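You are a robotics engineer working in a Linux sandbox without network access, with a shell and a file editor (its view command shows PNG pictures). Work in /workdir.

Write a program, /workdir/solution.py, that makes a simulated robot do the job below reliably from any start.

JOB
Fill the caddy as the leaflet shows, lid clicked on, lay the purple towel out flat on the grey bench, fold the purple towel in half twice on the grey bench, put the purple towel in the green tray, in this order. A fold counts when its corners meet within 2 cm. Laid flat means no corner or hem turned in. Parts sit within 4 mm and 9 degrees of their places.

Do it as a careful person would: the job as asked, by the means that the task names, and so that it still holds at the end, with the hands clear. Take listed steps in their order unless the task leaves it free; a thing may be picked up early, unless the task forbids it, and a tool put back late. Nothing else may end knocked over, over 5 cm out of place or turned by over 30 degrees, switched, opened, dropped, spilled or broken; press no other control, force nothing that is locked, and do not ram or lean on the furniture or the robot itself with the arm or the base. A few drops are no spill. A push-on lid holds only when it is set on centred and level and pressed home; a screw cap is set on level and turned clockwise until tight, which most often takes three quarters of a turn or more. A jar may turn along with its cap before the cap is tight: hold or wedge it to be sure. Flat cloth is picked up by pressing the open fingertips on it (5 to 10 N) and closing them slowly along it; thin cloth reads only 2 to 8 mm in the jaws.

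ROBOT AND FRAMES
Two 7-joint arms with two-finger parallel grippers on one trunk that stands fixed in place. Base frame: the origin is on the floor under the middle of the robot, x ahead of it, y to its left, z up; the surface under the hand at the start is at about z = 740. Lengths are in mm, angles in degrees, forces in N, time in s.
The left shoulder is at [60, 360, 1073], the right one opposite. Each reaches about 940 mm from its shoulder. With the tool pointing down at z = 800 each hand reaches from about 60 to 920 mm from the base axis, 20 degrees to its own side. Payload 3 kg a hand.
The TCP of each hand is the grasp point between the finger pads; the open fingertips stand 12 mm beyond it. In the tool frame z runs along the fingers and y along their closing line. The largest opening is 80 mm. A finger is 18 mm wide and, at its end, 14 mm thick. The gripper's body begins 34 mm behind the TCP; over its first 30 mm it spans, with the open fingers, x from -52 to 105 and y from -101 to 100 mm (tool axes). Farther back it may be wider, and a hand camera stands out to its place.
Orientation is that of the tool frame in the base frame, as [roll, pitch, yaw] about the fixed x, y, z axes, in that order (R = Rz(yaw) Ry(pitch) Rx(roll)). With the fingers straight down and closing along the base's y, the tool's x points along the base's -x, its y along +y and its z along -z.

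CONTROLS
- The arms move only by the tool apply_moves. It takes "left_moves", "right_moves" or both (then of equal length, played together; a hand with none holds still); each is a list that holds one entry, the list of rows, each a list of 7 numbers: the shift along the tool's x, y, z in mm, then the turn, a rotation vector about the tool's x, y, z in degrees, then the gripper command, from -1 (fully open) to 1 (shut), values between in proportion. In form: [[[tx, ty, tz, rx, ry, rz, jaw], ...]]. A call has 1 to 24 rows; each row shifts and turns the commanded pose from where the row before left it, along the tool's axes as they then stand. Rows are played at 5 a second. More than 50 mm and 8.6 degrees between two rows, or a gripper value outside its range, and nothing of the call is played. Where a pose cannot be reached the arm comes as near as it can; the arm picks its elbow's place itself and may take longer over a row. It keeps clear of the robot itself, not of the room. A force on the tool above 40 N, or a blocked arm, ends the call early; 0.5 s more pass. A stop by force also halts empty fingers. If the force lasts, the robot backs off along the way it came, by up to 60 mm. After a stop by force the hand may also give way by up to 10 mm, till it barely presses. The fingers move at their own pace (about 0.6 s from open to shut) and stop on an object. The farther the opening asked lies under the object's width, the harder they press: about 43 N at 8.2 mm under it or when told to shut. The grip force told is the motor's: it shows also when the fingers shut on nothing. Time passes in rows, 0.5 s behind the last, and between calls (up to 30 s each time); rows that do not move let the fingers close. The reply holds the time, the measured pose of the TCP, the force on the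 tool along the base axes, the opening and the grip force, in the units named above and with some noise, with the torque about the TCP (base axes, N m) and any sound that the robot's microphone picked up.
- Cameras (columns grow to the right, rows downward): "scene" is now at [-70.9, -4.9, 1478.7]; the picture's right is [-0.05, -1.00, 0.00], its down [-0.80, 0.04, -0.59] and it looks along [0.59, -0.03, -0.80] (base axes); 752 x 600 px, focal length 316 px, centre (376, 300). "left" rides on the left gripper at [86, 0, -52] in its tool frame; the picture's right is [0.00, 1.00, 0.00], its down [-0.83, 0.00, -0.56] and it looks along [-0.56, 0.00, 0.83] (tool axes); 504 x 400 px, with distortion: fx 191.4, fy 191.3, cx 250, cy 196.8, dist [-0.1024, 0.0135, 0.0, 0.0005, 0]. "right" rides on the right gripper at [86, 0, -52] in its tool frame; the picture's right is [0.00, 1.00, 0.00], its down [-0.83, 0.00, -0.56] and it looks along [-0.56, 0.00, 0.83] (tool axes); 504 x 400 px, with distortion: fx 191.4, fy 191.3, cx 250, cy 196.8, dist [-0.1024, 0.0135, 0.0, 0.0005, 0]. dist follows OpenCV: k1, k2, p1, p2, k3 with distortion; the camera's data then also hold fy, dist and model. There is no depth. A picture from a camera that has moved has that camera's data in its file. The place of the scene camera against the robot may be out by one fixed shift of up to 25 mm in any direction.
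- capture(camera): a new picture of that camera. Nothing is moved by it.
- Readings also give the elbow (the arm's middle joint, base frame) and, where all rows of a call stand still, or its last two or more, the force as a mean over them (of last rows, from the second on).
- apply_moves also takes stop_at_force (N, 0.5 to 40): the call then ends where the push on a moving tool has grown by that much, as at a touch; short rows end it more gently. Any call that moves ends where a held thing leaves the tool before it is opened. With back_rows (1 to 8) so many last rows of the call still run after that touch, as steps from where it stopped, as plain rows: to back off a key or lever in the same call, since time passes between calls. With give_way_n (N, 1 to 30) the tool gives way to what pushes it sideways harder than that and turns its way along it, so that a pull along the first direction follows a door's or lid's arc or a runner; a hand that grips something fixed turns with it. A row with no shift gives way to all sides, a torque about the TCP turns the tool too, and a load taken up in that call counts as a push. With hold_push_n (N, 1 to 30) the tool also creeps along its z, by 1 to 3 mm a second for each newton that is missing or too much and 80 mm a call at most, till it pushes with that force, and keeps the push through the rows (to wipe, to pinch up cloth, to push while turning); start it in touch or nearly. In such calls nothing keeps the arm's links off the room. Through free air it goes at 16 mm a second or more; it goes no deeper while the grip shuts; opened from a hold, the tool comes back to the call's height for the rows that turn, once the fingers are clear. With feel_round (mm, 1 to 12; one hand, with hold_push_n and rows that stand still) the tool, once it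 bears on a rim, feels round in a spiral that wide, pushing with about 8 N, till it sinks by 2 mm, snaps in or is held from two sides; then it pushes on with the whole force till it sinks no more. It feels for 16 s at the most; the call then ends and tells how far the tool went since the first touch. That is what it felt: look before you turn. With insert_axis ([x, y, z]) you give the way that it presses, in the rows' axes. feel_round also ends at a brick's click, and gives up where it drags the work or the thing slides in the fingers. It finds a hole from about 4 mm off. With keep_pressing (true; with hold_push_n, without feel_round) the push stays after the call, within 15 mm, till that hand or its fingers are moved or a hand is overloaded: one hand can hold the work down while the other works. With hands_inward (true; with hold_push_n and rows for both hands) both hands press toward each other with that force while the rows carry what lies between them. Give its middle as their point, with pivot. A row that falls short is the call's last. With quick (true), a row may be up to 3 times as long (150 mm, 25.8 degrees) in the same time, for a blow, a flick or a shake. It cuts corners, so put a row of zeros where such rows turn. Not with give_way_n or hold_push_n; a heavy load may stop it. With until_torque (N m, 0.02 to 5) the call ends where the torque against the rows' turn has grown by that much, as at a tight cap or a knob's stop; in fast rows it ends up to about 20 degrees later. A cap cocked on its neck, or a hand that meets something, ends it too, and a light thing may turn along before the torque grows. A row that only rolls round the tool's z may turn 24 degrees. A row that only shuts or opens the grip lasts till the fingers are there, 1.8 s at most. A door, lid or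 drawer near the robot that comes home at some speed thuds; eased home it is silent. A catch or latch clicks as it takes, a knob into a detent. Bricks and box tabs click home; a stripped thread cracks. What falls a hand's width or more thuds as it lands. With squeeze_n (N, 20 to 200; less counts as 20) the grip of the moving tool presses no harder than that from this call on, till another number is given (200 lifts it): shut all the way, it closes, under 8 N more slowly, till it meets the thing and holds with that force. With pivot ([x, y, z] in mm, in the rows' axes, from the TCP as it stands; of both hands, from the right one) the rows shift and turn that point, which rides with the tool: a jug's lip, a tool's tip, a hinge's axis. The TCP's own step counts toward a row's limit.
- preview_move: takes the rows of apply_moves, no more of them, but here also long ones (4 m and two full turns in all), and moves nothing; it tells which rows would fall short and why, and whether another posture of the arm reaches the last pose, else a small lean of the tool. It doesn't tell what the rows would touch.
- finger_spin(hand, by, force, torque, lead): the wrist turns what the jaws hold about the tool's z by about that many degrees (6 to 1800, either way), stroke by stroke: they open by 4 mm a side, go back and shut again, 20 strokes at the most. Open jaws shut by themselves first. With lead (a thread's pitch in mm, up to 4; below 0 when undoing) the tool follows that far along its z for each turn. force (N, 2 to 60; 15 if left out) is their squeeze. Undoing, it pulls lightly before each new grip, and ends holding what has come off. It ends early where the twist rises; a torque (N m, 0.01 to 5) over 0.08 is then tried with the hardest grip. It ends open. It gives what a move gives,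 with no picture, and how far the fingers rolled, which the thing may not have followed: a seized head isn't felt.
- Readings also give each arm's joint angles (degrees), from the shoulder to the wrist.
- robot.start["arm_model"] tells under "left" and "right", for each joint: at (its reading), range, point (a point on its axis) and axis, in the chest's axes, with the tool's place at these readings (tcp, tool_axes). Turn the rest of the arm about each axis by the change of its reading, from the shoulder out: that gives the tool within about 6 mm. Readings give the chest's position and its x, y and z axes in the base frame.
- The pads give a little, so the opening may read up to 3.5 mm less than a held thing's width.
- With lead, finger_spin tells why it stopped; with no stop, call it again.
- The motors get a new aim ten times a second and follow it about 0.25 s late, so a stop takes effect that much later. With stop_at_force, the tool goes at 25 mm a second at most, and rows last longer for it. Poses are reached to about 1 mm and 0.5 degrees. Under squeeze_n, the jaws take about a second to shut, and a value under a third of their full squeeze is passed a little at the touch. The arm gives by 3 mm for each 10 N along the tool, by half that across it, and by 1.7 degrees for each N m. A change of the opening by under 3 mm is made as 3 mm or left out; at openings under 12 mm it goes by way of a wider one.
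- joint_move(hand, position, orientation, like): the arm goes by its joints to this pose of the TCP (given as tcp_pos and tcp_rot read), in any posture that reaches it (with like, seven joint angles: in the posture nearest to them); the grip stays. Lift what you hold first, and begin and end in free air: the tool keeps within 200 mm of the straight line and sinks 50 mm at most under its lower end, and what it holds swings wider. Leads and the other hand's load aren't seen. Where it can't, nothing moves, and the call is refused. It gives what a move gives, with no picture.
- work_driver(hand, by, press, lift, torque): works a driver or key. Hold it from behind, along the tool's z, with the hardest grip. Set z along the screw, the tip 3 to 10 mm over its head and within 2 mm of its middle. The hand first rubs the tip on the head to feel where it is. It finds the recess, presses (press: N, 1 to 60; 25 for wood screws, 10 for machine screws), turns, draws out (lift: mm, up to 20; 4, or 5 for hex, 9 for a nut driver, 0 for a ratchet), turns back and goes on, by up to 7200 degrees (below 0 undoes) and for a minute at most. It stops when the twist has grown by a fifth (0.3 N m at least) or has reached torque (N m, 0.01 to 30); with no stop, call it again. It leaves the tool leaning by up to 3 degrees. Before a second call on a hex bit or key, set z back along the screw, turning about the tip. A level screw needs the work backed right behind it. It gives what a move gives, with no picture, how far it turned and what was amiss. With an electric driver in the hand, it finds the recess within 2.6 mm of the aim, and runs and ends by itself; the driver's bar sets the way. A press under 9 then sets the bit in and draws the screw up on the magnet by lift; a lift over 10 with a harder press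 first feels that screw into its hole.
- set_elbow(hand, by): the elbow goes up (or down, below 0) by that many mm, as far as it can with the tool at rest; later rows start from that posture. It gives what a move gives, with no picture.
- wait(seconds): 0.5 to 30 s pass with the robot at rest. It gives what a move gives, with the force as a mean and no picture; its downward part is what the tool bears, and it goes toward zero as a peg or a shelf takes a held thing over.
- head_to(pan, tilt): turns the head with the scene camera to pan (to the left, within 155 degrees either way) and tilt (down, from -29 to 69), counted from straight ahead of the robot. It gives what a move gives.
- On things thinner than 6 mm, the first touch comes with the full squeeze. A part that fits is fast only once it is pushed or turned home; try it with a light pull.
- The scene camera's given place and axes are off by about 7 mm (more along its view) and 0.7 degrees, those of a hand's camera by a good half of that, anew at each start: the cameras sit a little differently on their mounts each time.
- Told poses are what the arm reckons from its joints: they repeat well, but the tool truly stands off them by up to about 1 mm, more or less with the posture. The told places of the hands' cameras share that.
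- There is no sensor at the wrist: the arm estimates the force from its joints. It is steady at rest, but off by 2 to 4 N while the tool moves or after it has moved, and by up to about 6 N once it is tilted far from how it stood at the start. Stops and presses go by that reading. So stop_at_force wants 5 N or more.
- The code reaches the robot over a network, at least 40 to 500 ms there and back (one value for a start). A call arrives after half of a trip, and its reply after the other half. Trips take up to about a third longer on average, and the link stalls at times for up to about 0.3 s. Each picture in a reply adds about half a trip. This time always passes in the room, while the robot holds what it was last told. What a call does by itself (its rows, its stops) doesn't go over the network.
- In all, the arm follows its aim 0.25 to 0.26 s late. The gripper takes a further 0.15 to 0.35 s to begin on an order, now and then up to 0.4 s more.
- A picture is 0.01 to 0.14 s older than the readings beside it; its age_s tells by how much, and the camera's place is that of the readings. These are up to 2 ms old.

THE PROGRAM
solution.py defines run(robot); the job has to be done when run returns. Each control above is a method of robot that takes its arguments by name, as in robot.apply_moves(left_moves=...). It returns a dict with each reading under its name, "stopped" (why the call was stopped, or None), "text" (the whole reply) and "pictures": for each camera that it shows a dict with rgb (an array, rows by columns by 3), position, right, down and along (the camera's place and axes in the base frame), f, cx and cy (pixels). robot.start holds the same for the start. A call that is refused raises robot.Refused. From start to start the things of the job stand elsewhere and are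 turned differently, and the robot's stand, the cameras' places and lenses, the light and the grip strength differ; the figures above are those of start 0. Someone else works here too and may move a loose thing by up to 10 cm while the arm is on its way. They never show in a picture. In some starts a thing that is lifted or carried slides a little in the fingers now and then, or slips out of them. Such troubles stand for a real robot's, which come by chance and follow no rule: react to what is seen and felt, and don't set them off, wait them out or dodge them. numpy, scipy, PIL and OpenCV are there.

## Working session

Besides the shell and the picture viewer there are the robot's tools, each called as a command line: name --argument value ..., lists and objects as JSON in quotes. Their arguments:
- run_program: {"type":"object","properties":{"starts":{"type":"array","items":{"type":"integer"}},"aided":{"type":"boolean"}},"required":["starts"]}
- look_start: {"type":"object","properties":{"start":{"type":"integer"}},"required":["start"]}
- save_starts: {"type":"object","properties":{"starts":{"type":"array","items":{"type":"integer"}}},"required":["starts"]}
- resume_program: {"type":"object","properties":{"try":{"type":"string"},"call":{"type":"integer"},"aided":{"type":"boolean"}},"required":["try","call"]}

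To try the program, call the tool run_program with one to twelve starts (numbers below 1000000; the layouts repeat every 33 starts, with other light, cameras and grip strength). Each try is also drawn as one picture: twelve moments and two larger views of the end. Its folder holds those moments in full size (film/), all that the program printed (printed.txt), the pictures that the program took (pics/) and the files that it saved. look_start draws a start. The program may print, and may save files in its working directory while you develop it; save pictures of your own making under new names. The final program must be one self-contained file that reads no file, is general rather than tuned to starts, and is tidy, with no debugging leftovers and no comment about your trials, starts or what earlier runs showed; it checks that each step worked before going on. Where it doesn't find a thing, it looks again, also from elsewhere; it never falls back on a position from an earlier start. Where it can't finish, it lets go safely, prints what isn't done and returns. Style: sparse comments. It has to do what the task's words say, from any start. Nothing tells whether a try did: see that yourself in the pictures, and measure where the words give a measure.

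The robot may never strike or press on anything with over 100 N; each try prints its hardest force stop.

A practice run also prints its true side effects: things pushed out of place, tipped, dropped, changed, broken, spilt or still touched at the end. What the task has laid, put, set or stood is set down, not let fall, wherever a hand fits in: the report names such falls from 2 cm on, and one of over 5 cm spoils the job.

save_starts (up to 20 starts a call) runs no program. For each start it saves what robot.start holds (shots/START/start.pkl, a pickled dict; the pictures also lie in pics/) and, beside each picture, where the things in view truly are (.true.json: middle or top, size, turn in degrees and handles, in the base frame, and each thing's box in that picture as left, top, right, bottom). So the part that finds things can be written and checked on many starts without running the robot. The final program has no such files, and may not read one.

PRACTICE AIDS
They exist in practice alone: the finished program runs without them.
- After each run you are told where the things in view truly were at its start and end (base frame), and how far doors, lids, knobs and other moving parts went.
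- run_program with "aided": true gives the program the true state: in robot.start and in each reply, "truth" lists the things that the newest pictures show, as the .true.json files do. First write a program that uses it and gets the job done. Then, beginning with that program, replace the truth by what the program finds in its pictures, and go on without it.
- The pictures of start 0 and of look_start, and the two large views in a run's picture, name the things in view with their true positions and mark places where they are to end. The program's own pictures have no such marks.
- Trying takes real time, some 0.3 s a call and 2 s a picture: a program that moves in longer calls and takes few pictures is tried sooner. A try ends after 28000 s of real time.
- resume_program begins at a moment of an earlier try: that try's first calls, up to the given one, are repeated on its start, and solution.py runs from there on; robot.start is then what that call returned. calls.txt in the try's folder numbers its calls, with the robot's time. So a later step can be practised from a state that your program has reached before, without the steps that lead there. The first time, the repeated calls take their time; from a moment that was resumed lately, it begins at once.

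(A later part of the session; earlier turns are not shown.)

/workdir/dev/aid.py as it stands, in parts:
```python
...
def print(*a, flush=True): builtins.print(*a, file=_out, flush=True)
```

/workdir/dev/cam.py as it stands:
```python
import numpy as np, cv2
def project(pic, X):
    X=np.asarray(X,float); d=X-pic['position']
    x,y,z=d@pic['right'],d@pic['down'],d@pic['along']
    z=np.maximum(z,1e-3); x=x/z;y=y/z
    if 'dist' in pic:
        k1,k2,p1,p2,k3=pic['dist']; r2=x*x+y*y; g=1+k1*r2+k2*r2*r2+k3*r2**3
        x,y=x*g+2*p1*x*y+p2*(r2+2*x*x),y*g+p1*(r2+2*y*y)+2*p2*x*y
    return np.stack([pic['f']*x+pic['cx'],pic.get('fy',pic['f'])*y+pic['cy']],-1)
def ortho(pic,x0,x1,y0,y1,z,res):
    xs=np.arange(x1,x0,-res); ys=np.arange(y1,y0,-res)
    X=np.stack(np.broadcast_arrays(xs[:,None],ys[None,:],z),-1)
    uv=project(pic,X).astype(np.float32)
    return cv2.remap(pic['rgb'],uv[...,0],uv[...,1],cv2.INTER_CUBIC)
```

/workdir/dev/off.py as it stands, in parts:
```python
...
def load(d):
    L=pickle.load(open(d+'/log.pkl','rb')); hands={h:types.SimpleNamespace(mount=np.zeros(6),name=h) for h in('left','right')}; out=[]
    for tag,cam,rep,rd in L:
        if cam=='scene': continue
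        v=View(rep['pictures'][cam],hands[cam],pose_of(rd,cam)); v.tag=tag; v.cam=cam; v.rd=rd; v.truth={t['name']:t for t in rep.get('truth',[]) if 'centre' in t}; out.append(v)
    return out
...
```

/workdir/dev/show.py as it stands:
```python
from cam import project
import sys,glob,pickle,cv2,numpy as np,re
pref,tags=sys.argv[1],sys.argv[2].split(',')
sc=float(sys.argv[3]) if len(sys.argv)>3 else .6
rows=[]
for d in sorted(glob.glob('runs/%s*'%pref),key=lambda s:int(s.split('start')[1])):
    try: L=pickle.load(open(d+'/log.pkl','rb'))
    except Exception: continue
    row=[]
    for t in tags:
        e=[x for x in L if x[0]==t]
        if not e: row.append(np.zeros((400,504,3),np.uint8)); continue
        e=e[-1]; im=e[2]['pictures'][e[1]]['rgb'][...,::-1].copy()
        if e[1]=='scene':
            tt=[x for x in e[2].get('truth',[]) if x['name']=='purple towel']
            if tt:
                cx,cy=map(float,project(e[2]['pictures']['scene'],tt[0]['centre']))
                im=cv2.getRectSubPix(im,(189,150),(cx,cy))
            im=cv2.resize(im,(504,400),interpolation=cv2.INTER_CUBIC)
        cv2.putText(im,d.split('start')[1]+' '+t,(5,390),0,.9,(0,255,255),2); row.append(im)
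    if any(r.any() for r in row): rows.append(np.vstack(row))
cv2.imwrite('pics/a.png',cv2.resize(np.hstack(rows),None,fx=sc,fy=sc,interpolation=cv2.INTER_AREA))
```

run_program --starts '[46,79,112,145,178,211,244,277]' --aided true

```text
start 46: the program ran to its end; ended at 122 s after 42 calls; force stops 0; side effects: none; picture: runs/014_start46/film.png
truly, at the start (base frame, mm): hand cream jar middle [453.0, -173.0, 765.0], turned -90.0 degrees; nail oil bottle middle [373.0, -287.0, 781.0], turned 59.0 degrees; sanding block middle [327.0, -433.0, 752.0], turned -169.0 degrees; nail file middle [316.0, -275.0, 805.0], turned -90.0 degrees; cuticle stick middle [317.0, -312.0, 805.0], turned -90.0 degrees; dotting pen middle [318.0, -352.0, 806.0], turned -90.0 degrees; dusting brush middle [400.0, -344.0, 787.0], turned 45.0 degrees; cream jar lid middle [373.0, -170.0, 754.0], turned -9.0 degrees; purple towel middle [444.0, 48.0, 754.0], its own corners [[460.0, 60.0, 743.0], [557.0, -28.0, 746.0], [390.0, -109.0, 743.0], [325.0, 146.0, 743.0]], 48% lying open; grey bench top [648.0, 52.0, 740.0], turned -90.0 degrees; green tray top [441.0, 337.0, 744.0], turned -73.0 degrees; caddy leaflet middle [769.0, -17.0, 873.0], turned -84.0 degrees; wooden caddy middle [558.0, -253.0, 762.0], turned -90.0 degrees; caddy work board middle [453.0, -253.0, 755.0], turned -90.0 degrees; green tray middle [441.0, 337.0, 749.0], turned -73.0 degrees; pink t-shirt middle [762.0, 486.0, 775.0], its own corners (two of the hem, then the upper outer ends) [[786.0, 426.0, 741.0], [739.0, 476.0, 741.0], [772.0, 593.0, 741.0], [800.0, 510.0, 741.0]], the middle of its top edge [783.0, 502.0, 817.0], 17% lying open
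truly, at the end (base frame, mm): hand cream jar middle [453.0, -173.0, 765.0], turned -90.0 degrees; nail oil bottle middle [373.0, -287.0, 781.0], turned 59.0 degrees; sanding block middle [327.0, -433.0, 752.0], turned -169.0 degrees; nail file middle [316.0, -275.0, 805.0], turned -90.0 degrees; cuticle stick middle [317.0, -312.0, 805.0], turned -90.0 degrees; dotting pen middle [318.0, -352.0, 806.0], turned -90.0 degrees; dusting brush middle [400.0, -344.0, 787.0], turned 45.0 degrees; cream jar lid middle [373.0, -170.0, 754.0], turned -9.0 degrees; purple towel middle [446.0, 346.0, 757.0], its own corners [[538.0, 330.0, 747.0], [514.0, 293.0, 768.0], [544.0, 307.0, 757.0], [533.0, 266.0, 748.0]], 29% lying open; grey bench top [648.0, 52.0, 740.0], turned -90.0 degrees; green tray top [441.0, 337.0, 744.0], turned -73.0 degrees; green tray middle [441.0, 337.0, 749.0], turned -73.0 degrees; caddy work board middle [453.0, -253.0, 755.0], turned -90.0 degrees; wooden caddy middle [558.0, -253.0, 762.0], turned -90.0 degrees; pink t-shirt middle [762.0, 486.0, 775.0], its own corners (two of the hem, then the upper outer ends) [[786.0, 426.0, 741.0], [739.0, 476.0, 741.0], [772.0, 593.0, 741.0], [800.0, 510.0, 741.0]], the middle of its top edge [783.0, 502.0, 817.0], 17% lying open; caddy leaflet middle [769.0, -17.0, 873.0], turned -84.0 degrees

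start 79: the program ran to its end; ended at 126 s after 43 calls; force stops 0; side effects: none; picture: runs/014_start79/film.png
truly, at the start (base frame, mm): hand cream jar middle [453.0, -173.0, 765.0], turned -90.0 degrees; nail oil bottle middle [373.0, -287.0, 781.0], turned 59.0 degrees; sanding block middle [326.0, -434.0, 752.0], turned -169.0 degrees; nail file middle [316.0, -275.0, 805.0], turned -90.0 degrees; cuticle stick middle [316.0, -312.0, 805.0], turned -90.0 degrees; dotting pen middle [318.0, -352.0, 806.0], turned -90.0 degrees; dusting brush middle [400.0, -344.0, 787.0], turned 45.0 degrees; cream jar lid middle [373.0, -170.0, 754.0], turned -10.0 degrees; purple towel middle [444.0, 48.0, 754.0], its own corners [[460.0, 60.0, 743.0], [557.0, -28.0, 746.0], [390.0, -109.0, 743.0], [326.0, 146.0, 743.0]], 48% lying open; grey bench top [648.0, 52.0, 740.0], turned -90.0 degrees; green tray top [441.0, 337.0, 744.0], turned -73.0 degrees; caddy leaflet middle [769.0, -17.0, 873.0], turned -84.0 degrees; wooden caddy middle [558.0, -253.0, 762.0], turned -90.0 degrees; green tray middle [441.0, 337.0, 749.0], turned -73.0 degrees; caddy work board middle [453.0, -253.0, 755.0], turned -90.0 degrees; pink t-shirt middle [762.0, 485.0, 775.0], its own corners (two of the hem, then the upper outer ends) [[786.0, 425.0, 741.0], [739.0, 476.0, 741.0], [772.0, 593.0, 741.0], [801.0, 510.0, 741.0]], the middle of its top edge [784.0, 501.0, 817.0], 17% lying open
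truly, at the end (base frame, mm): hand cream jar middle [453.0, -173.0, 765.0], turned -90.0 degrees; nail oil bottle middle [373.0, -287.0, 781.0], turned 59.0 degrees; sanding block middle [326.0, -434.0, 752.0], turned -169.0 degrees; nail file middle [316.0, -275.0, 805.0], turned -90.0 degrees; cuticle stick middle [316.0, -312.0, 805.0], turned -90.0 degrees; dotting pen middle [318.0, -352.0, 806.0], turned -90.0 degrees; dusting brush middle [400.0, -344.0, 787.0], turned 45.0 degrees; cream jar lid middle [373.0, -170.0, 754.0], turned -10.0 degrees; purple towel middle [433.0, 361.0, 757.0], its own corners [[535.0, 330.0, 747.0], [494.0, 321.0, 765.0], [516.0, 315.0, 764.0], [520.0, 317.0, 747.0]], 28% lying open; grey bench top [648.0, 52.0, 740.0], turned -90.0 degrees; green tray top [441.0, 337.0, 744.0], turned -73.0 degrees; green tray middle [441.0, 337.0, 749.0], turned -73.0 degrees; caddy work board middle [453.0, -253.0, 755.0], turned -90.0 degrees; wooden caddy middle [558.0, -253.0, 762.0], turned -90.0 degrees; pink t-shirt middle [762.0, 485.0, 775.0], its own corners (two of the hem, then the upper outer ends) [[786.0, 425.0, 741.0], [739.0, 476.0, 741.0], [772.0, 593.0, 741.0], [801.0, 510.0, 741.0]], the middle of its top edge [784.0, 501.0, 817.0], 17% lying open; caddy leaflet middle [769.0, -17.0, 873.0], turned -84.0 degrees

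start 112: the program ran to its end; ended at 121 s after 42 calls; force stops 0; side effects: none; picture: runs/014_start112/film.png
truly, at the start (base frame, mm): hand cream jar middle [453.0, -173.0, 765.0], turned -90.0 degrees; nail oil bottle middle [373.0, -287.0, 781.0], turned 59.0 degrees; sanding block middle [326.0, -434.0, 752.0], turned -169.0 degrees; nail file middle [316.0, -275.0, 805.0], turned -90.0 degrees; cuticle stick middle [316.0, -312.0, 805.0], turned -90.0 degrees; dotting pen middle [318.0, -352.0, 806.0], turned -90.0 degrees; dusting brush middle [400.0, -344.0, 787.0], turned 45.0 degrees; cream jar lid middle [373.0, -170.0, 754.0], turned -10.0 degrees; purple towel middle [444.0, 48.0, 754.0], its own corners [[460.0, 60.0, 743.0], [557.0, -28.0, 746.0], [390.0, -109.0, 743.0], [326.0, 146.0, 743.0]], 48% lying open; grey bench top [648.0, 52.0, 740.0], turned -90.0 degrees; green tray top [441.0, 337.0, 744.0], turned -73.0 degrees; wooden caddy middle [558.0, -253.0, 762.0], turned -90.0 degrees; caddy work board middle [453.0, -253.0, 755.0], turned -90.0 degrees; green tray middle [441.0, 337.0, 749.0], turned -73.0 degrees; caddy leaflet middle [769.0, -17.0, 873.0], turned -84.0 degrees; laundry bin middle [805.0, -369.0, 770.0], turned -88.0 degrees
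truly, at the end (base frame, mm): hand cream jar middle [453.0, -173.0, 765.0], turned -90.0 degrees; nail oil bottle middle [373.0, -287.0, 781.0], turned 59.0 degrees; sanding block middle [326.0, -434.0, 752.0], turned -169.0 degrees; nail file middle [316.0, -275.0, 805.0], turned -90.0 degrees; cuticle stick middle [316.0, -312.0, 805.0], turned -90.0 degrees; dotting pen middle [318.0, -352.0, 806.0], turned -90.0 degrees; dusting brush middle [400.0, -344.0, 787.0], turned 45.0 degrees; cream jar lid middle [373.0, -170.0, 754.0], turned -10.0 degrees; purple towel middle [422.0, 71.0, 754.0], its own corners [[494.0, 14.0, 743.0], [502.0, 12.0, 762.0], [491.0, -11.0, 753.0], [499.0, 2.0, 747.0]], 28% lying open; grey bench top [648.0, 52.0, 740.0], turned -90.0 degrees; green tray top [441.0, 337.0, 744.0], turned -73.0 degrees; caddy work board middle [453.0, -253.0, 755.0], turned -90.0 degrees; green tray middle [441.0, 337.0, 749.0], turned -73.0 degrees; wooden caddy middle [558.0, -253.0, 762.0], turned -90.0 degrees; pink t-shirt middle [762.0, 485.0, 775.0], its own corners (two of the hem, then the upper outer ends) [[786.0, 425.0, 741.0], [739.0, 476.0, 741.0], [772.0, 593.0, 741.0], [801.0, 510.0, 741.0]], the middle of its top edge [784.0, 501.0, 817.0], 17% lying open; caddy leaflet middle [769.0, -17.0, 873.0], turned -84.0 degrees

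start 145: the program ran to its end; ended at 116 s after 42 calls; force stops 0; side effects: none; picture: runs/014_start145/film.png
truly, at the start (base frame, mm): hand cream jar middle [453.0, -173.0, 765.0], turned -90.0 degrees; nail oil bottle middle [373.0, -287.0, 781.0], turned 59.0 degrees; sanding block middle [327.0, -433.0, 752.0], turned -169.0 degrees; nail file middle [316.0, -275.0, 805.0], turned -90.0 degrees; cuticle stick middle [317.0, -312.0, 805.0], turned -90.0 degrees; dotting pen middle [318.0, -352.0, 806.0], turned -90.0 degrees; dusting brush middle [400.0, -344.0, 787.0], turned 45.0 degrees; cream jar lid middle [373.0, -170.0, 754.0], turned -9.0 degrees; purple towel middle [444.0, 48.0, 754.0], its own corners [[460.0, 60.0, 743.0], [557.0, -28.0, 746.0], [390.0, -109.0, 743.0], [325.0, 146.0, 743.0]], 48% lying open; grey bench top [648.0, 52.0, 740.0], turned -90.0 degrees; green tray top [441.0, 337.0, 744.0], turned -73.0 degrees; caddy leaflet middle [769.0, -17.0, 873.0], turned -84.0 degrees; wooden caddy middle [558.0, -253.0, 762.0], turned -90.0 degrees; caddy work board middle [453.0, -253.0, 755.0], turned -90.0 degrees; green tray middle [441.0, 337.0, 749.0], turned -73.0 degrees; laundry bin middle [805.0, -369.0, 770.0], turned -88.0 degrees
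truly, at the end (base frame, mm): hand cream jar middle [453.0, -173.0, 765.0], turned -90.0 degrees; nail oil bottle middle [373.0, -287.0, 781.0], turned 59.0 degrees; sanding block middle [327.0, -433.0, 752.0], turned -169.0 degrees; nail file middle [316.0, -275.0, 805.0], turned -90.0 degrees; cuticle stick middle [317.0, -312.0, 805.0], turned -90.0 degrees; dotting pen middle [318.0, -352.0, 806.0], turned -90.0 degrees; dusting brush middle [400.0, -344.0, 787.0], turned 45.0 degrees; cream jar lid middle [373.0, -170.0, 754.0], turned -9.0 degrees; purple towel middle [428.0, 363.0, 760.0], its own corners [[523.0, 361.0, 747.0], [540.0, 334.0, 747.0], [508.0, 323.0, 751.0], [498.0, 302.0, 747.0]], 28% lying open; grey bench top [648.0, 52.0, 740.0], turned -90.0 degrees; green tray top [441.0, 337.0, 744.0], turned -73.0 degrees; green tray middle [441.0, 337.0, 749.0], turned -73.0 degrees; caddy work board middle [453.0, -253.0, 755.0], turned -90.0 degrees; wooden caddy middle [558.0, -253.0, 762.0], turned -90.0 degrees; pink t-shirt middle [762.0, 486.0, 775.0], its own corners (two of the hem, then the upper outer ends) [[786.0, 426.0, 741.0], [739.0, 476.0, 741.0], [772.0, 593.0, 741.0], [800.0, 510.0, 741.0]], the middle of its top edge [783.0, 502.0, 817.0], 17% lying open; caddy leaflet middle [769.0, -17.0, 873.0], turned -84.0 degrees

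start 178: the program ran to its end; ended at 124 s after 42 calls; force stops 0; side effects: none; picture: runs/014_start178/film.png
truly, at the start (base frame, mm): hand cream jar middle [453.0, -173.0, 765.0], turned -90.0 degrees; nail oil bottle middle [373.0, -287.0, 781.0], turned 59.0 degrees; sanding block middle [327.0, -433.0, 752.0], turned -169.0 degrees; nail file middle [316.0, -275.0, 805.0], turned -90.0 degrees; cuticle stick middle [317.0, -312.0, 805.0], turned -90.0 degrees; dotting pen middle [318.0, -352.0, 806.0], turned -90.0 degrees; dusting brush middle [400.0, -344.0, 787.0], turned 45.0 degrees; cream jar lid middle [373.0, -170.0, 754.0], turned -9.0 degrees; purple towel middle [444.0, 48.0, 754.0], its own corners [[460.0, 60.0, 743.0], [557.0, -28.0, 746.0], [390.0, -109.0, 743.0], [325.0, 146.0, 743.0]], 48% lying open; grey bench top [648.0, 52.0, 740.0], turned -90.0 degrees; green tray top [441.0, 337.0, 744.0], turned -73.0 degrees; wooden caddy middle [558.0, -253.0, 762.0], turned -90.0 degrees; caddy leaflet middle [769.0, -17.0, 873.0], turned -84.0 degrees; caddy work board middle [453.0, -253.0, 755.0], turned -90.0 degrees; laundry bin middle [805.0, -369.0, 770.0], turned -88.0 degrees; green tray middle [441.0, 337.0, 749.0], turned -73.0 degrees
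truly, at the end (base frame, mm): hand cream jar middle [453.0, -173.0, 765.0], turned -90.0 degrees; nail oil bottle middle [373.0, -287.0, 781.0], turned 59.0 degrees; sanding block middle [327.0, -433.0, 752.0], turned -169.0 degrees; nail file middle [316.0, -275.0, 805.0], turned -90.0 degrees; cuticle stick middle [317.0, -312.0, 805.0], turned -90.0 degrees; dotting pen middle [318.0, -352.0, 806.0], turned -90.0 degrees; dusting brush middle [400.0, -344.0, 787.0], turned 45.0 degrees; cream jar lid middle [373.0, -170.0, 754.0], turned -9.0 degrees; purple towel middle [436.0, 365.0, 759.0], its own corners [[523.0, 347.0, 747.0], [517.0, 321.0, 763.0], [533.0, 316.0, 749.0], [532.0, 334.0, 747.0]], 26% lying open; grey bench top [648.0, 52.0, 740.0], turned -90.0 degrees; green tray top [441.0, 337.0, 744.0], turned -73.0 degrees; green tray middle [441.0, 337.0, 749.0], turned -73.0 degrees; caddy work board middle [453.0, -253.0, 755.0], turned -90.0 degrees; wooden caddy middle [558.0, -253.0, 762.0], turned -90.0 degrees; pink t-shirt middle [762.0, 486.0, 775.0], its own corners (two of the hem, then the upper outer ends) [[786.0, 426.0, 741.0], [739.0, 476.0, 741.0], [772.0, 593.0, 741.0], [800.0, 510.0, 741.0]], the middle of its top edge [783.0, 502.0, 817.0], 17% lying open; caddy leaflet middle [769.0, -17.0, 873.0], turned -84.0 degrees

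start 211: the program ran to its end; ended at 138 s after 43 calls; force stops 0; side effects: none; picture: runs/014_start211/film.png
truly, at the start (base frame, mm): hand cream jar middle [453.0, -173.0, 765.0], turned -90.0 degrees; nail oil bottle middle [373.0, -287.0, 781.0], turned 59.0 degrees; sanding block middle [327.0, -433.0, 752.0], turned -169.0 degrees; nail file middle [316.0, -275.0, 805.0], turned -90.0 degrees; cuticle stick middle [317.0, -312.0, 805.0], turned -90.0 degrees; dotting pen middle [318.0, -352.0, 806.0], turned -90.0 degrees; dusting brush middle [400.0, -344.0, 787.0], turned 45.0 degrees; cream jar lid middle [373.0, -170.0, 754.0], turned -9.0 degrees; purple towel middle [444.0, 48.0, 754.0], its own corners [[460.0, 60.0, 743.0], [557.0, -28.0, 746.0], [390.0, -109.0, 743.0], [325.0, 146.0, 743.0]], 48% lying open; grey bench top [648.0, 52.0, 740.0], turned -90.0 degrees; green tray top [441.0, 337.0, 744.0], turned -73.0 degrees; wooden caddy middle [558.0, -253.0, 762.0], turned -90.0 degrees; caddy work board middle [453.0, -253.0, 755.0], turned -90.0 degrees; caddy leaflet middle [769.0, -17.0, 873.0], turned -84.0 degrees; green tray middle [441.0, 337.0, 749.0], turned -73.0 degrees; laundry bin middle [805.0, -369.0, 770.0], turned -88.0 degrees
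truly, at the end (base frame, mm): hand cream jar middle [453.0, -173.0, 765.0], turned -90.0 degrees; nail oil bottle middle [373.0, -287.0, 781.0], turned 59.0 degrees; sanding block middle [327.0, -433.0, 752.0], turned -169.0 degrees; nail file middle [316.0, -275.0, 805.0], turned -90.0 degrees; cuticle stick middle [317.0, -312.0, 805.0], turned -90.0 degrees; dotting pen middle [318.0, -352.0, 806.0], turned -90.0 degrees; dusting brush middle [400.0, -344.0, 787.0], turned 45.0 degrees; cream jar lid middle [373.0, -170.0, 754.0], turned -9.0 degrees; purple towel middle [396.0, 38.0, 753.0], its own corners [[486.0, 12.0, 743.0], [453.0, -33.0, 754.0], [492.0, -20.0, 743.0], [468.0, -51.0, 744.0]], 30% lying open; grey bench top [648.0, 52.0, 740.0], turned -90.0 degrees; green tray top [441.0, 337.0, 744.0], turned -73.0 degrees; green tray middle [441.0, 337.0, 749.0], turned -73.0 degrees; caddy work board middle [453.0, -253.0, 755.0], turned -90.0 degrees; wooden caddy middle [558.0, -253.0, 762.0], turned -90.0 degrees; caddy leaflet middle [769.0, -17.0, 873.0], turned -84.0 degrees; pink t-shirt middle [762.0, 486.0, 775.0], its own corners (two of the hem, then the upper outer ends) [[786.0, 426.0, 741.0], [739.0, 476.0, 741.0], [772.0, 593.0, 741.0], [800.0, 510.0, 741.0]], the middle of its top edge [783.0, 502.0, 817.0], 17% lying open

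start 244: the program ran to its end; ended at 89 s after 40 calls; force stops 2, the hardest at 42 N; side effects: none; picture: runs/014_start244/film.png
truly, at the start (base frame, mm): hand cream jar middle [453.0, -173.0, 765.0], turned -90.0 degrees; nail oil bottle middle [373.0, -287.0, 781.0], turned 59.0 degrees; sanding block middle [327.0, -433.0, 752.0], turned -169.0 degrees; nail file middle [316.0, -275.0, 805.0], turned -90.0 degrees; cuticle stick middle [317.0, -312.0, 805.0], turned -90.0 degrees; dotting pen middle [318.0, -352.0, 806.0], turned -90.0 degrees; dusting brush middle [400.0, -344.0, 787.0], turned 45.0 degrees; cream jar lid middle [373.0, -170.0, 754.0], turned -9.0 degrees; purple towel middle [444.0, 48.0, 754.0], its own corners [[460.0, 60.0, 743.0], [557.0, -28.0, 746.0], [390.0, -109.0, 743.0], [325.0, 146.0, 743.0]], 48% lying open; grey bench top [648.0, 52.0, 740.0], turned -90.0 degrees; green tray top [441.0, 337.0, 744.0], turned -73.0 degrees; wooden caddy middle [558.0, -253.0, 762.0], turned -90.0 degrees; caddy work board middle [453.0, -253.0, 755.0], turned -90.0 degrees; caddy leaflet middle [769.0, -17.0, 873.0], turned -84.0 degrees; laundry bin middle [805.0, -369.0, 770.0], turned -88.0 degrees; green tray middle [441.0, 337.0, 749.0], turned -73.0 degrees
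truly, at the end (base frame, mm): hand cream jar middle [453.0, -173.0, 765.0], turned -90.0 degrees; nail oil bottle middle [373.0, -287.0, 781.0], turned 59.0 degrees; nail file middle [316.0, -275.0, 805.0], turned -90.0 degrees; cuticle stick middle [317.0, -312.0, 805.0], turned -90.0 degrees; dotting pen middle [318.0, -352.0, 806.0], turned -90.0 degrees; dusting brush middle [400.0, -344.0, 787.0], turned 45.0 degrees; cream jar lid middle [373.0, -170.0, 754.0], turned -9.0 degrees; purple towel middle [436.0, 327.0, 761.0], its own corners [[495.0, 233.0, 747.0], [528.0, 297.0, 747.0], [435.0, 272.0, 758.0], [528.0, 276.0, 751.0]], 29% lying open; grey bench top [648.0, 52.0, 740.0], turned -90.0 degrees; green tray top [445.0, 296.0, 744.0], turned -73.0 degrees; green tray middle [445.0, 296.0, 749.0], turned -73.0 degrees; caddy work board middle [453.0, -253.0, 755.0], turned -90.0 degrees; wooden caddy middle [558.0, -253.0, 762.0], turned -90.0 degrees; pink t-shirt middle [762.0, 486.0, 775.0], its own corners (two of the hem, then the upper outer ends) [[786.0, 426.0, 741.0], [739.0, 476.0, 741.0], [772.0, 593.0, 741.0], [800.0, 510.0, 741.0]], the middle of its top edge [783.0, 502.0, 817.0], 17% lying open; caddy leaflet middle [769.0, -17.0, 873.0], turned -84.0 degrees

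start 277: the program ran to its end; ended at 99 s after 36 calls; force stops 0; side effects: none; picture: runs/014_start277/film.png
truly, at the start (base frame, mm): hand cream jar middle [453.0, -173.0, 765.0], turned -90.0 degrees; nail oil bottle middle [373.0, -287.0, 781.0], turned 59.0 degrees; sanding block middle [327.0, -433.0, 752.0], turned -169.0 degrees; nail file middle [316.0, -275.0, 805.0], turned -90.0 degrees; cuticle stick middle [317.0, -312.0, 805.0], turned -90.0 degrees; dotting pen middle [318.0, -352.0, 806.0], turned -90.0 degrees; dusting brush middle [400.0, -344.0, 787.0], turned 45.0 degrees; cream jar lid middle [373.0, -170.0, 754.0], turned -9.0 degrees; purple towel middle [444.0, 48.0, 754.0], its own corners [[460.0, 60.0, 743.0], [557.0, -28.0, 746.0], [390.0, -109.0, 743.0], [325.0, 146.0, 743.0]], 48% lying open; grey bench top [648.0, 52.0, 740.0], turned -90.0 degrees; green tray top [441.0, 337.0, 744.0], turned -73.0 degrees; wooden caddy middle [558.0, -253.0, 762.0], turned -90.0 degrees; caddy leaflet middle [769.0, -17.0, 873.0], turned -84.0 degrees; caddy work board middle [453.0, -253.0, 755.0], turned -90.0 degrees; laundry bin middle [805.0, -369.0, 770.0], turned -88.0 degrees; green tray middle [441.0, 337.0, 749.0], turned -73.0 degrees
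truly, at the end (base frame, mm): hand cream jar middle [453.0, -173.0, 765.0], turned -90.0 degrees; nail oil bottle middle [373.0, -287.0, 781.0], turned 59.0 degrees; sanding block middle [327.0, -433.0, 752.0], turned -169.0 degrees; nail file middle [316.0, -275.0, 805.0], turned -90.0 degrees; cuticle stick middle [317.0, -312.0, 805.0], turned -90.0 degrees; dotting pen middle [318.0, -352.0, 806.0], turned -90.0 degrees; dusting brush middle [400.0, -344.0, 787.0], turned 45.0 degrees; cream jar lid middle [373.0, -170.0, 754.0], turned -9.0 degrees; purple towel middle [445.0, 312.0, 763.0], its own corners [[524.0, 398.0, 749.0], [542.0, 278.0, 765.0], [496.0, 285.0, 774.0], [423.0, 399.0, 750.0]], 26% lying open; grey bench top [648.0, 52.0, 740.0], turned -90.0 degrees; green tray top [441.0, 337.0, 744.0], turned -73.0 degrees; green tray middle [441.0, 337.0, 749.0], turned -73.0 degrees; caddy work board middle [453.0, -253.0, 755.0], turned -90.0 degrees; wooden caddy middle [558.0, -253.0, 762.0], turned -90.0 degrees; pink t-shirt middle [762.0, 486.0, 775.0], its own corners (two of the hem, then the upper outer ends) [[786.0, 426.0, 741.0], [739.0, 476.0, 741.0], [772.0, 593.0, 741.0], [800.0, 510.0, 741.0]], the middle of its top edge [783.0, 502.0, 817.0], 17% lying open; caddy leaflet middle [769.0, -17.0, 873.0], turned -84.0 degrees
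```

```bash
cd /workdir; for d in $(ls -d runs/014_* | sort -t t -k3 -n); do echo $d; grep -E "^(VAR|TOWEL (fold1|pinched2|hang2|hang3)|RESULT|GAP)|REFUSED|!" $d/out.txt | cut -c1-140; done; rm pics/a.png; python3 dev/show.py 014 fold2,hang3,tray .46
```

```text
runs/014_start46
VAR {'kind': 'two', 'o': 80, 'roll': 25, 're': 'roll'}
TOWEL fold1 #19 ([[488, 181, 756], [486, -96, 758], [479, -93, 743], [466, 181, 743]], 0.45, 775.0)
TOWEL pinched2 #24 ([[486, 145, 767], [482, -68, 761], [490, -68, 743], [469, 148, 743]], 0.35, 779.0)
GAP 10.4 13.8
TOWEL hang2 #26 ([[486, 2, 781], [489, -65, 814], [510, -56, 800], [489, -24, 762]], 0.12, 922.0)
   ! the right forearm leant on something, up to 59 N
   ! stopped in row 8 (right hand): the arm was blocked (forearm on something outside); the commanded pose is now the measured one
RESULT fold2 [[0, 18], [-6, 2], [15, 1], [-9, -22]] spread 41 0.26 780.0
RESULT regrasp [[-1, 13], [-5, 8], [15, 6], [-9, -27]] spread 41 0.27 777.0
GAP 10.9
TOWEL hang3 #37 ([[469, 108, 784], [475, 43, 804], [497, 73, 789], [468, 73, 749]], 0.12, 934.0)
RESULT tray [[15, 28], [-19, 0], [14, 4], [-9, -32]] spread 64 0.29 776.0
runs/014_start79
VAR {'kind': 'two', 'o': 80, 'roll': 25, 're': 'vert'}
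   ! stopped in row 14 (left hand): the held thing left the tool; the commanded pose is now the measured one
TOWEL fold1 #20 ([[505, 176, 750], [483, -101, 751], [500, -98, 744], [495, 181, 743]], 0.51, 762.0)
TOWEL pinched2 #25 ([[507, 135, 750], [482, -71, 751], [499, -68, 744], [500, 145, 743]], 0.38, 777.0)
GAP 8.8 9.5
TOWEL hang2 #27 ([[513, 4, 792], [475, -51, 798], [491, -48, 786], [505, -4, 772]], 0.1, 919.0)
RESULT fold2 [[19, 16], [-21, 0], [-7, -5], [10, -11]] spread 43 0.26 782.0
RESULT regrasp [[20, 16], [-25, 0], [-6, -5], [12, -11]] spread 48 0.25 779.0
GAP 11.2
TOWEL hang3 #38 ([[474, 105, 785], [459, 41, 825], [479, 53, 805], [471, 86, 775]], 0.11, 945.0)
RESULT tray [[21, 3], [-21, 7], [-2, -5], [2, -5]] spread 42 0.28 787.0
runs/014_start112
VAR {'kind': 'two', 'o': 60, 'roll': 25, 're': 'corner'}
TOWEL fold1 #19 ([[488, 194, 750], [507, -84, 749], [496, -99, 745], [503, 178, 743]], 0.52, 772.0)
TOWEL pinched2 #24 ([[494, 166, 750], [507, -60, 749], [497, -76, 745], [507, 152, 743]], 0.43, 774.0)
GAP 14.6 10.7
TOWEL hang2 #26 ([[496, -9, 767], [502, -48, 798], [495, -36, 766], [503, -16, 765]], 0.11, 912.0)
   ! the right forearm leant on something, up to 72 N
   ! stopped in row 9 (right hand): the arm was blocked (forearm on something outside); the commanded pose is now the measured one
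RESULT fold2 [[-2, 10], [6, 8], [-6, -15], [2, -2]] spread 25 0.28 777.0
   ! left hand out of reach, approached as far as the arm can: row 9 (row 9: the arm would meet the robot's body; short by 20.0 mm and 7.0 d
RESULT regrasp [[-2, 10], [6, 8], [-6, -15], [2, -2]] spread 25 0.28 777.0
GAP 0.0
TOWEL hang3 #37 ([[494, 14, 743], [502, 12, 762], [491, -11, 753], [499, 2, 747]], 0.28, 777.0)
RESULT tray [[-1, 10], [7, 7], [-8, -14], [2, -3]] spread 25 0.28 777.0
runs/014_start145
VAR {'kind': 'two', 'o': 60, 'roll': 25, 're': 'roll2'}
TOWEL fold1 #19 ([[484, 188, 743], [500, -90, 743], [432, -91, 743], [404, 181, 743]], 0.55, 772.0)
TOWEL pinched2 #24 ([[483, 167, 743], [494, -72, 743], [430, -69, 743], [408, 158, 743]], 0.46, 773.0)
GAP 8.4 13.9
TOWEL hang2 #26 ([[474, 3, 761], [477, -39, 785], [464, -38, 791], [452, -15, 765]], 0.14, 912.0)
   ! the right forearm leant on something, up to 91 N
   ! stopped in row 9 (right hand): the arm was blocked (forearm on something outside); the commanded pose is now the measured one
RESULT fold2 [[13, 27], [25, -15], [-8, -12], [-30, 1]] spread 58 0.27 783.0
RESULT regrasp [[15, 21], [20, -8], [-5, -11], [-29, -3]] spread 50 0.24 787.0
GAP 14.8
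TOWEL hang3 #37 ([[478, 41, 840], [481, 16, 846], [472, 11, 854], [455, 49, 817]], 0.17, 955.0)
RESULT tray [[15, 28], [23, -3], [-11, -4], [-27, -21]] spread 64 0.28 790.0
runs/014_start178
VAR {'kind': 'two', 'o': 70, 'roll': 0, 're': 'vert'}
TOWEL fold1 #19 ([[488, 179, 750], [487, -98, 752], [502, -103, 745], [505, 174, 743]], 0.51, 762.0)
TOWEL pinched2 #24 ([[493, 150, 750], [489, -69, 751], [503, -80, 745], [509, 146, 743]], 0.43, 770.0)
GAP 9.0 12.8
TOWEL hang2 #26 ([[487, 12, 772], [487, -40, 788], [498, -32, 765], [500, 10, 766]], 0.14, 911.0)
   ! the right forearm leant on something, up to 86 N
   ! stopped in row 9 (right hand): the arm was blocked (forearm on something outside); the commanded pose is now the measured one
RESULT fold2 [[-4, 27], [-5, -1], [4, -19], [5, -7]] spread 46 0.29 779.0
RESULT regrasp [[-5, 27], [-7, -1], [5, -19], [6, -7]] spread 46 0.24 785.0
GAP 12.0
TOWEL hang3 #37 ([[495, 70, 808], [488, 23, 829], [501, 35, 802], [503, 67, 799]], 0.11, 945.0)
RESULT tray [[2, 18], [-11, -5], [3, -15], [7, 3]] spread 33 0.26 782.0
runs/014_start211
VAR {'kind': 'two', 'o': 70, 'roll': 42, 're': 'roll'}
TOWEL fold1 #19 ([[503, 155, 744], [464, -116, 745], [480, -93, 743], [457, 181, 743]], 0.5, 766.0)
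   ! stopped in row 16 (left hand): the held thing left the tool; the commanded pose is now the measured one
TOWEL pinched2 #25 ([[503, 123, 748], [469, -84, 745], [483, -69, 743], [457, 151, 743]], 0.39, 780.0)
GAP 9.0 9.5
TOWEL hang2 #27 ([[493, -17, 787], [474, -86, 805], [503, -62, 804], [470, -56, 753]], 0.12, 915.0)
   ! right hand out of reach, approached as far as the arm can: row 4 (row 4: the arm would meet the other arm; short by 13.0 mm and 0.0 deg
RESULT fold2 [[11, 35], [-22, -10], [17, 3], [-7, -28]] spread 66 0.3 777.0
RESULT regrasp [[11, 35], [-22, -10], [17, 3], [-7, -28]] spread 66 0.3 777.0
GAP 0.0
TOWEL hang3 #38 ([[486, 12, 743], [453, -33, 754], [492, -20, 743], [468, -51, 744]], 0.3, 777.0)
RESULT tray [[21, 30], [-24, -3], [17, -2], [-15, -25]] spread 66 0.3 777.0
runs/014_start244
VAR {'kind': 'end', 're': 'roll', 'push': 1}
TOWEL fold1 #19 ([[485, 183, 751], [489, -94, 756], [454, -94, 743], [444, 176, 743]], 0.44, 772.0)
RESULT unpushed [[53, 70], [-18, -51], [-47, -85], [12, 66]] spread 185 0.24 805.0
   ! stopped in row 6 (left hand): the force on the tool passed its limit at 40 N (the readings are from after the stop); the commanded pose
   ! stopped in row 7 (left hand): the force on the tool passed its limit at 42 N (the readings are from after the stop); the commanded pose
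RESULT fold2 [[46, 75], [-14, -53], [-38, -88], [6, 66]] spread 184 0.23 804.0
RESULT regrasp [[49, 75], [-13, -66], [-43, -74], [7, 66]] spread 175 0.23 802.0
GAP 3.6
TOWEL hang3 #35 ([[475, 188, 751], [480, 205, 760], [389, 92, 908], [437, 172, 743]], 0.19, 924.0)
RESULT tray [[-12, -34], [38, 17], [-58, 20], [32, -3]] spread 96 0.29 795.0
runs/014_start277
VAR {'kind': 'end', 're': 'roll2', 'push': 0}
TOWEL fold1 #19 ([[497, 179, 744], [501, -98, 743], [455, -79, 743], [412, 192, 743]], 0.57, 766.0)
RESULT fold2 [[33, 55], [28, -69], [-8, -48], [-53, 62]] spread 155 0.31 794.0
RESULT regrasp [[44, 45], [12, -67], [-16, -37], [-41, 60]] spread 138 0.26 793.0
GAP 11.0
TOWEL hang3 #31 ([[467, 103, 795], [467, 112, 950], [442, 141, 935], [433, 159, 781]], 0.15, 952.0)
RESULT tray [[43, 47], [26, -73], [-16, -53], [-53, 78]] spread 170 0.26 817.0
```

View /workdir/pics/a.png

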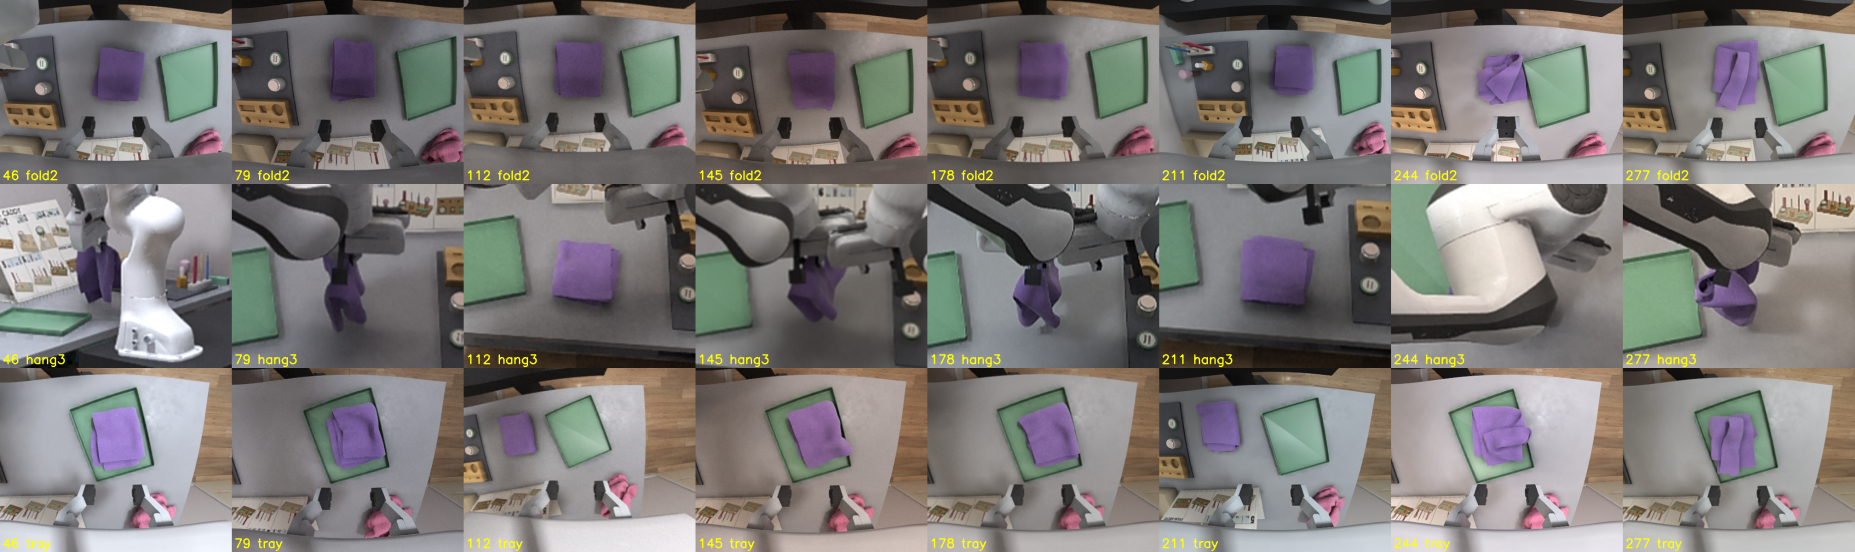

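```bash
cd /workdir; for d in $(ls -d runs/014_* | sort -t t -k3 -n); do echo $d; grep -E "^(TOWEL (flat|pinched1|hang1|fold1))" $d/out.txt | cut -c7-140; grep -E "flat apply \{'hold" $d/out.txt | sed 's/.*t=/t=/' | cut -c1-200; done; python3 - <<'E'
import pickle
for s in (46,145):
  for e in pickle.load(open('runs/014_start%d/log.pkl'%s,'rb')): print(s,e[0],e[3]['right_elbow'],e[3]['right_joint angles'])
E
```

```text
runs/014_start46
flat #9 ([[605, 181, 744], [604, -97, 745], [286, -99, 743], [283, 175, 743]], 0.97, 753.0)
pinched1 #12 ([[586, 181, 744], [584, -97, 745], [294, -96, 743], [301, 180, 743]], 0.88, 759.0)
hang1 #14 ([[544, 184, 784], [551, -90, 779], [539, -89, 746], [525, 185, 764]], 0.11, 929.0)
fold1 #19 ([[488, 181, 756], [486, -96, 758], [479, -93, 743], [466, 181, 743]], 0.45, 775.0)
t=50.4  | l p[450.8, 152.7, 756.5] f[1.6, -4.0, 7.3] gap 4.7 gf 21 | r p[452.2, -72.4, 756.3] f[2.3, 0.6, 7.2] gap 4.4 gf 21 real 134
runs/014_start79
flat #9 ([[604, 185, 744], [603, -93, 745], [281, -96, 743], [280, 174, 743]], 0.96, 758.0)
pinched1 #13 ([[584, 185, 744], [583, -93, 745], [301, -98, 743], [297, 182, 743]], 0.87, 763.0)
hang1 #15 ([[540, 185, 777], [566, -88, 782], [560, -87, 761], [523, 188, 764]], 0.09, 933.0)
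fold1 #20 ([[505, 176, 750], [483, -101, 751], [500, -98, 744], [495, 181, 743]], 0.51, 762.0)
t=54.2 STOP stopped in row 14 (left hand): the held thing left the tool; the commanded pose is now the measured one | l p[449.3, 153.3, 756.5] f[-0.2, -1.0, 3.2] gap 7.5 gf 1 | r p[449.4, -67.9, 756.9
runs/014_start112
flat #9 ([[603, 182, 744], [604, -95, 745], [283, -99, 743], [285, 174, 743]], 0.97, 751.0)
pinched1 #12 ([[585, 186, 744], [592, -92, 745], [298, -99, 743], [299, 178, 743]], 0.88, 759.0)
hang1 #14 ([[533, 193, 784], [540, -81, 762], [517, -97, 765], [517, 176, 761]], 0.11, 928.0)
fold1 #19 ([[488, 194, 750], [507, -84, 749], [496, -99, 745], [503, 178, 743]], 0.52, 772.0)
t=42.7  | l p[450.5, 151.8, 756.5] f[0.2, 1.0, 6.8] gap 4.7 gf 26 | r p[448.6, -70.8, 756.4] f[-1.8, 3.2, 5.8] gap 4.5 gf 19 real 116
runs/014_start145
flat #9 ([[542, 168, 743], [560, -94, 743], [286, -100, 743], [282, 172, 743]], 0.88, 774.0)
pinched1 #12 ([[584, 180, 744], [587, -96, 743], [301, -102, 743], [297, 175, 743]], 0.89, 761.0)
hang1 #14 ([[485, 171, 746], [534, -97, 752], [512, -96, 781], [482, 175, 784]], 0.11, 930.0)
fold1 #19 ([[484, 188, 743], [500, -90, 743], [432, -91, 743], [404, 181, 743]], 0.55, 772.0)
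t=47.0  | l p[418.9, 144.5, 756.4] f[1.4, -1.4, 6.9] gap 4.3 gf 25 | r p[428.5, -71.2, 756.1] f[-1.3, 2.1, 8.0] gap 5.0 gf 25 real 121
runs/014_start178
flat #9 ([[605, 181, 744], [604, -97, 746], [284, -97, 743], [285, 175, 743]], 0.97, 751.0)
pinched1 #12 ([[586, 180, 744], [584, -97, 746], [295, -99, 743], [294, 177, 743]], 0.88, 761.0)
hang1 #14 ([[548, 179, 781], [558, -94, 784], [525, -105, 759], [532, 171, 745]], 0.09, 934.0)
fold1 #19 ([[488, 179, 750], [487, -98, 752], [502, -103, 745], [505, 174, 743]], 0.51, 762.0)
t=49.3  | l p[451.9, 152.1, 756.0] f[-0.4, 0.2, 7.3] gap 4.2 gf 30 | r p[450.2, -71.0, 756.8] f[0.1, -2.0, 7.4] gap 4.5 gf 29 real 139
runs/014_start211
flat #9 ([[599, 169, 744], [585, -107, 744], [297, -105, 743], [284, 171, 743]], 0.9, 763.0)
pinched1 #12 ([[591, 164, 744], [561, -109, 744], [285, -99, 743], [304, 178, 743]], 0.85, 759.0)
hang1 #14 ([[557, 152, 761], [554, -115, 807], [513, -94, 749], [529, 175, 764]], 0.13, 930.0)
fold1 #19 ([[503, 155, 744], [464, -116, 745], [480, -93, 743], [457, 181, 743]], 0.5, 766.0)
t=57.3  | l p[447.0, 144.4, 755.8] f[-0.2, 0.0, 5.8] gap 4.5 gf 20 | r p[447.1, -79.8, 756.0] f[0.8, 1.6, 6.5] gap 4.8 gf 18 real 141
runs/014_start244
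flat #9 ([[603, 183, 744], [604, -95, 745], [286, -98, 743], [283, 173, 743]], 0.97, 753.0)
pinched1 #12 ([[584, 182, 744], [584, -95, 745], [294, -98, 743], [292, 177, 743]], 0.88, 759.0)
hang1 #14 ([[546, 181, 777], [554, -93, 780], [535, -96, 749], [522, 177, 743]], 0.11, 929.0)
fold1 #19 ([[485, 183, 751], [489, -94, 756], [454, -94, 743], [444, 176, 743]], 0.44, 772.0)
t=36.5  | l p[450.0, 152.5, 757.3] f[1.2, 2.4, 7.1] gap 4.2 gf 33 | r p[451.0, -70.8, 756.2] f[0.8, 1.3, 7.5] gap 5.3 gf 8 real 107
runs/014_start277
flat #9 ([[530, 143, 743], [562, -97, 743], [283, -99, 743], [283, 174, 743]], 0.89, 776.0)
pinched1 #12 ([[525, 146, 743], [567, -94, 743], [300, -102, 743], [303, 176, 743]], 0.83, 774.0)
hang1 #14 ([[502, 163, 743], [523, -113, 752], [497, -96, 781], [485, 172, 800]], 0.11, 931.0)
fold1 #19 ([[497, 179, 744], [501, -98, 743], [455, -79, 743], [412, 192, 743]], 0.57, 766.0)
t=47.4  | l p[410.7, 132.2, 756.6] f[-1.4, 1.3, 7.5] gap 4.6 gf 27 | r p[430.5, -72.4, 756.4] f[-1.8, -1.4, 6.5] gap 4.1 gf 41 real 135
46 start [0.0, -356.0, 1393.9] [2.7, -25.1, 4.9, 140.1, 2.2, 64.9, 6.2]
46 flat [90.8, -319.9, 1396.1] [25.5, -6.1, 16.1, 151.1, 3.3, 34.9, -51.1]
46 pinched1 [249.0, -245.0, 1313.2] [29.5, 28.1, 5.2, 137.2, -9.7, 14.9, -47.1]
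46 hang1 [195.9, -292.0, 1362.0] [21.6, 13.2, 9.5, 124.6, -3.0, 42.4, -57.4]
46 fold1 [14.1, -342.2, 1396.2] [5.1, -22.0, 15.5, 152.4, 7.8, 49.2, -30.5]
46 pinched2 [283.0, -261.8, 1291.0] [12.1, 35.7, 36.0, 133.0, -80.2, 28.8, 116.0]
46 hang2 [174.9, -295.0, 1371.9] [-3.5, 13.2, 61.4, 135.9, -41.8, 60.6, 83.7]
46 down2 [287.2, -188.0, 1231.9] [25.7, 49.5, 43.3, 106.7, -59.8, 70.3, 99.0]
46 fold2 [182.9, -444.0, 1364.0] [-66.1, 28.2, 108.2, 146.3, -44.3, 46.5, 58.5]
46 regrasp [182.9, -444.0, 1364.0] [-66.1, 28.2, 108.2, 146.3, -44.3, 46.5, 58.5]
46 hang3 [182.9, -444.0, 1364.0] [-66.1, 28.2, 108.2, 146.3, -44.3, 46.5, 58.5]
46 tray [182.9, -444.0, 1364.0] [-66.0, 28.2, 108.2, 146.2, -44.3, 46.5, 58.6]
145 start [52.0, -353.2, 1399.1] [1.5, -15.9, 4.7, 145.3, 1.7, 50.7, 4.8]
145 flat [92.0, -319.1, 1394.8] [24.8, -5.9, 16.9, 151.0, 3.1, 34.5, -51.0]
145 pinched1 [242.9, -245.9, 1318.1] [29.5, 26.7, 6.3, 140.5, -12.6, 13.3, -42.8]
145 hang1 [184.1, -296.0, 1368.2] [20.1, 10.9, 12.1, 128.0, -3.4, 41.4, -55.6]
145 fold1 [13.1, -333.8, 1395.1] [1.5, -22.0, 19.2, 152.1, 9.6, 49.3, -31.7]
145 pinched2 [81.0, -125.1, 1297.9] [-85.8, -33.0, 152.1, 141.0, 29.3, 4.8, 42.0]
145 hang2 [4.0, -204.0, 1355.0] [-41.2, -23.9, 102.6, 139.7, -0.5, 50.0, 56.6]
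145 down2 [16.0, -75.0, 1226.0] [-69.5, -51.0, 135.0, 111.2, 17.5, 50.7, 55.1]
145 fold2 [165.9, -442.1, 1370.9] [-72.3, 26.3, 113.7, 148.1, -39.9, 45.5, 54.8]
145 regrasp [165.9, -442.1, 1370.9] [-72.3, 26.4, 113.7, 148.0, -40.0, 45.5, 54.7]
145 hang3 [165.9, -442.1, 1370.9] [-72.3, 26.4, 113.7, 148.0, -40.0, 45.5, 54.7]
145 tray [166.0, -443.1, 1371.0] [-72.3, 26.4, 113.7, 148.1, -40.0, 45.5, 54.8]
```

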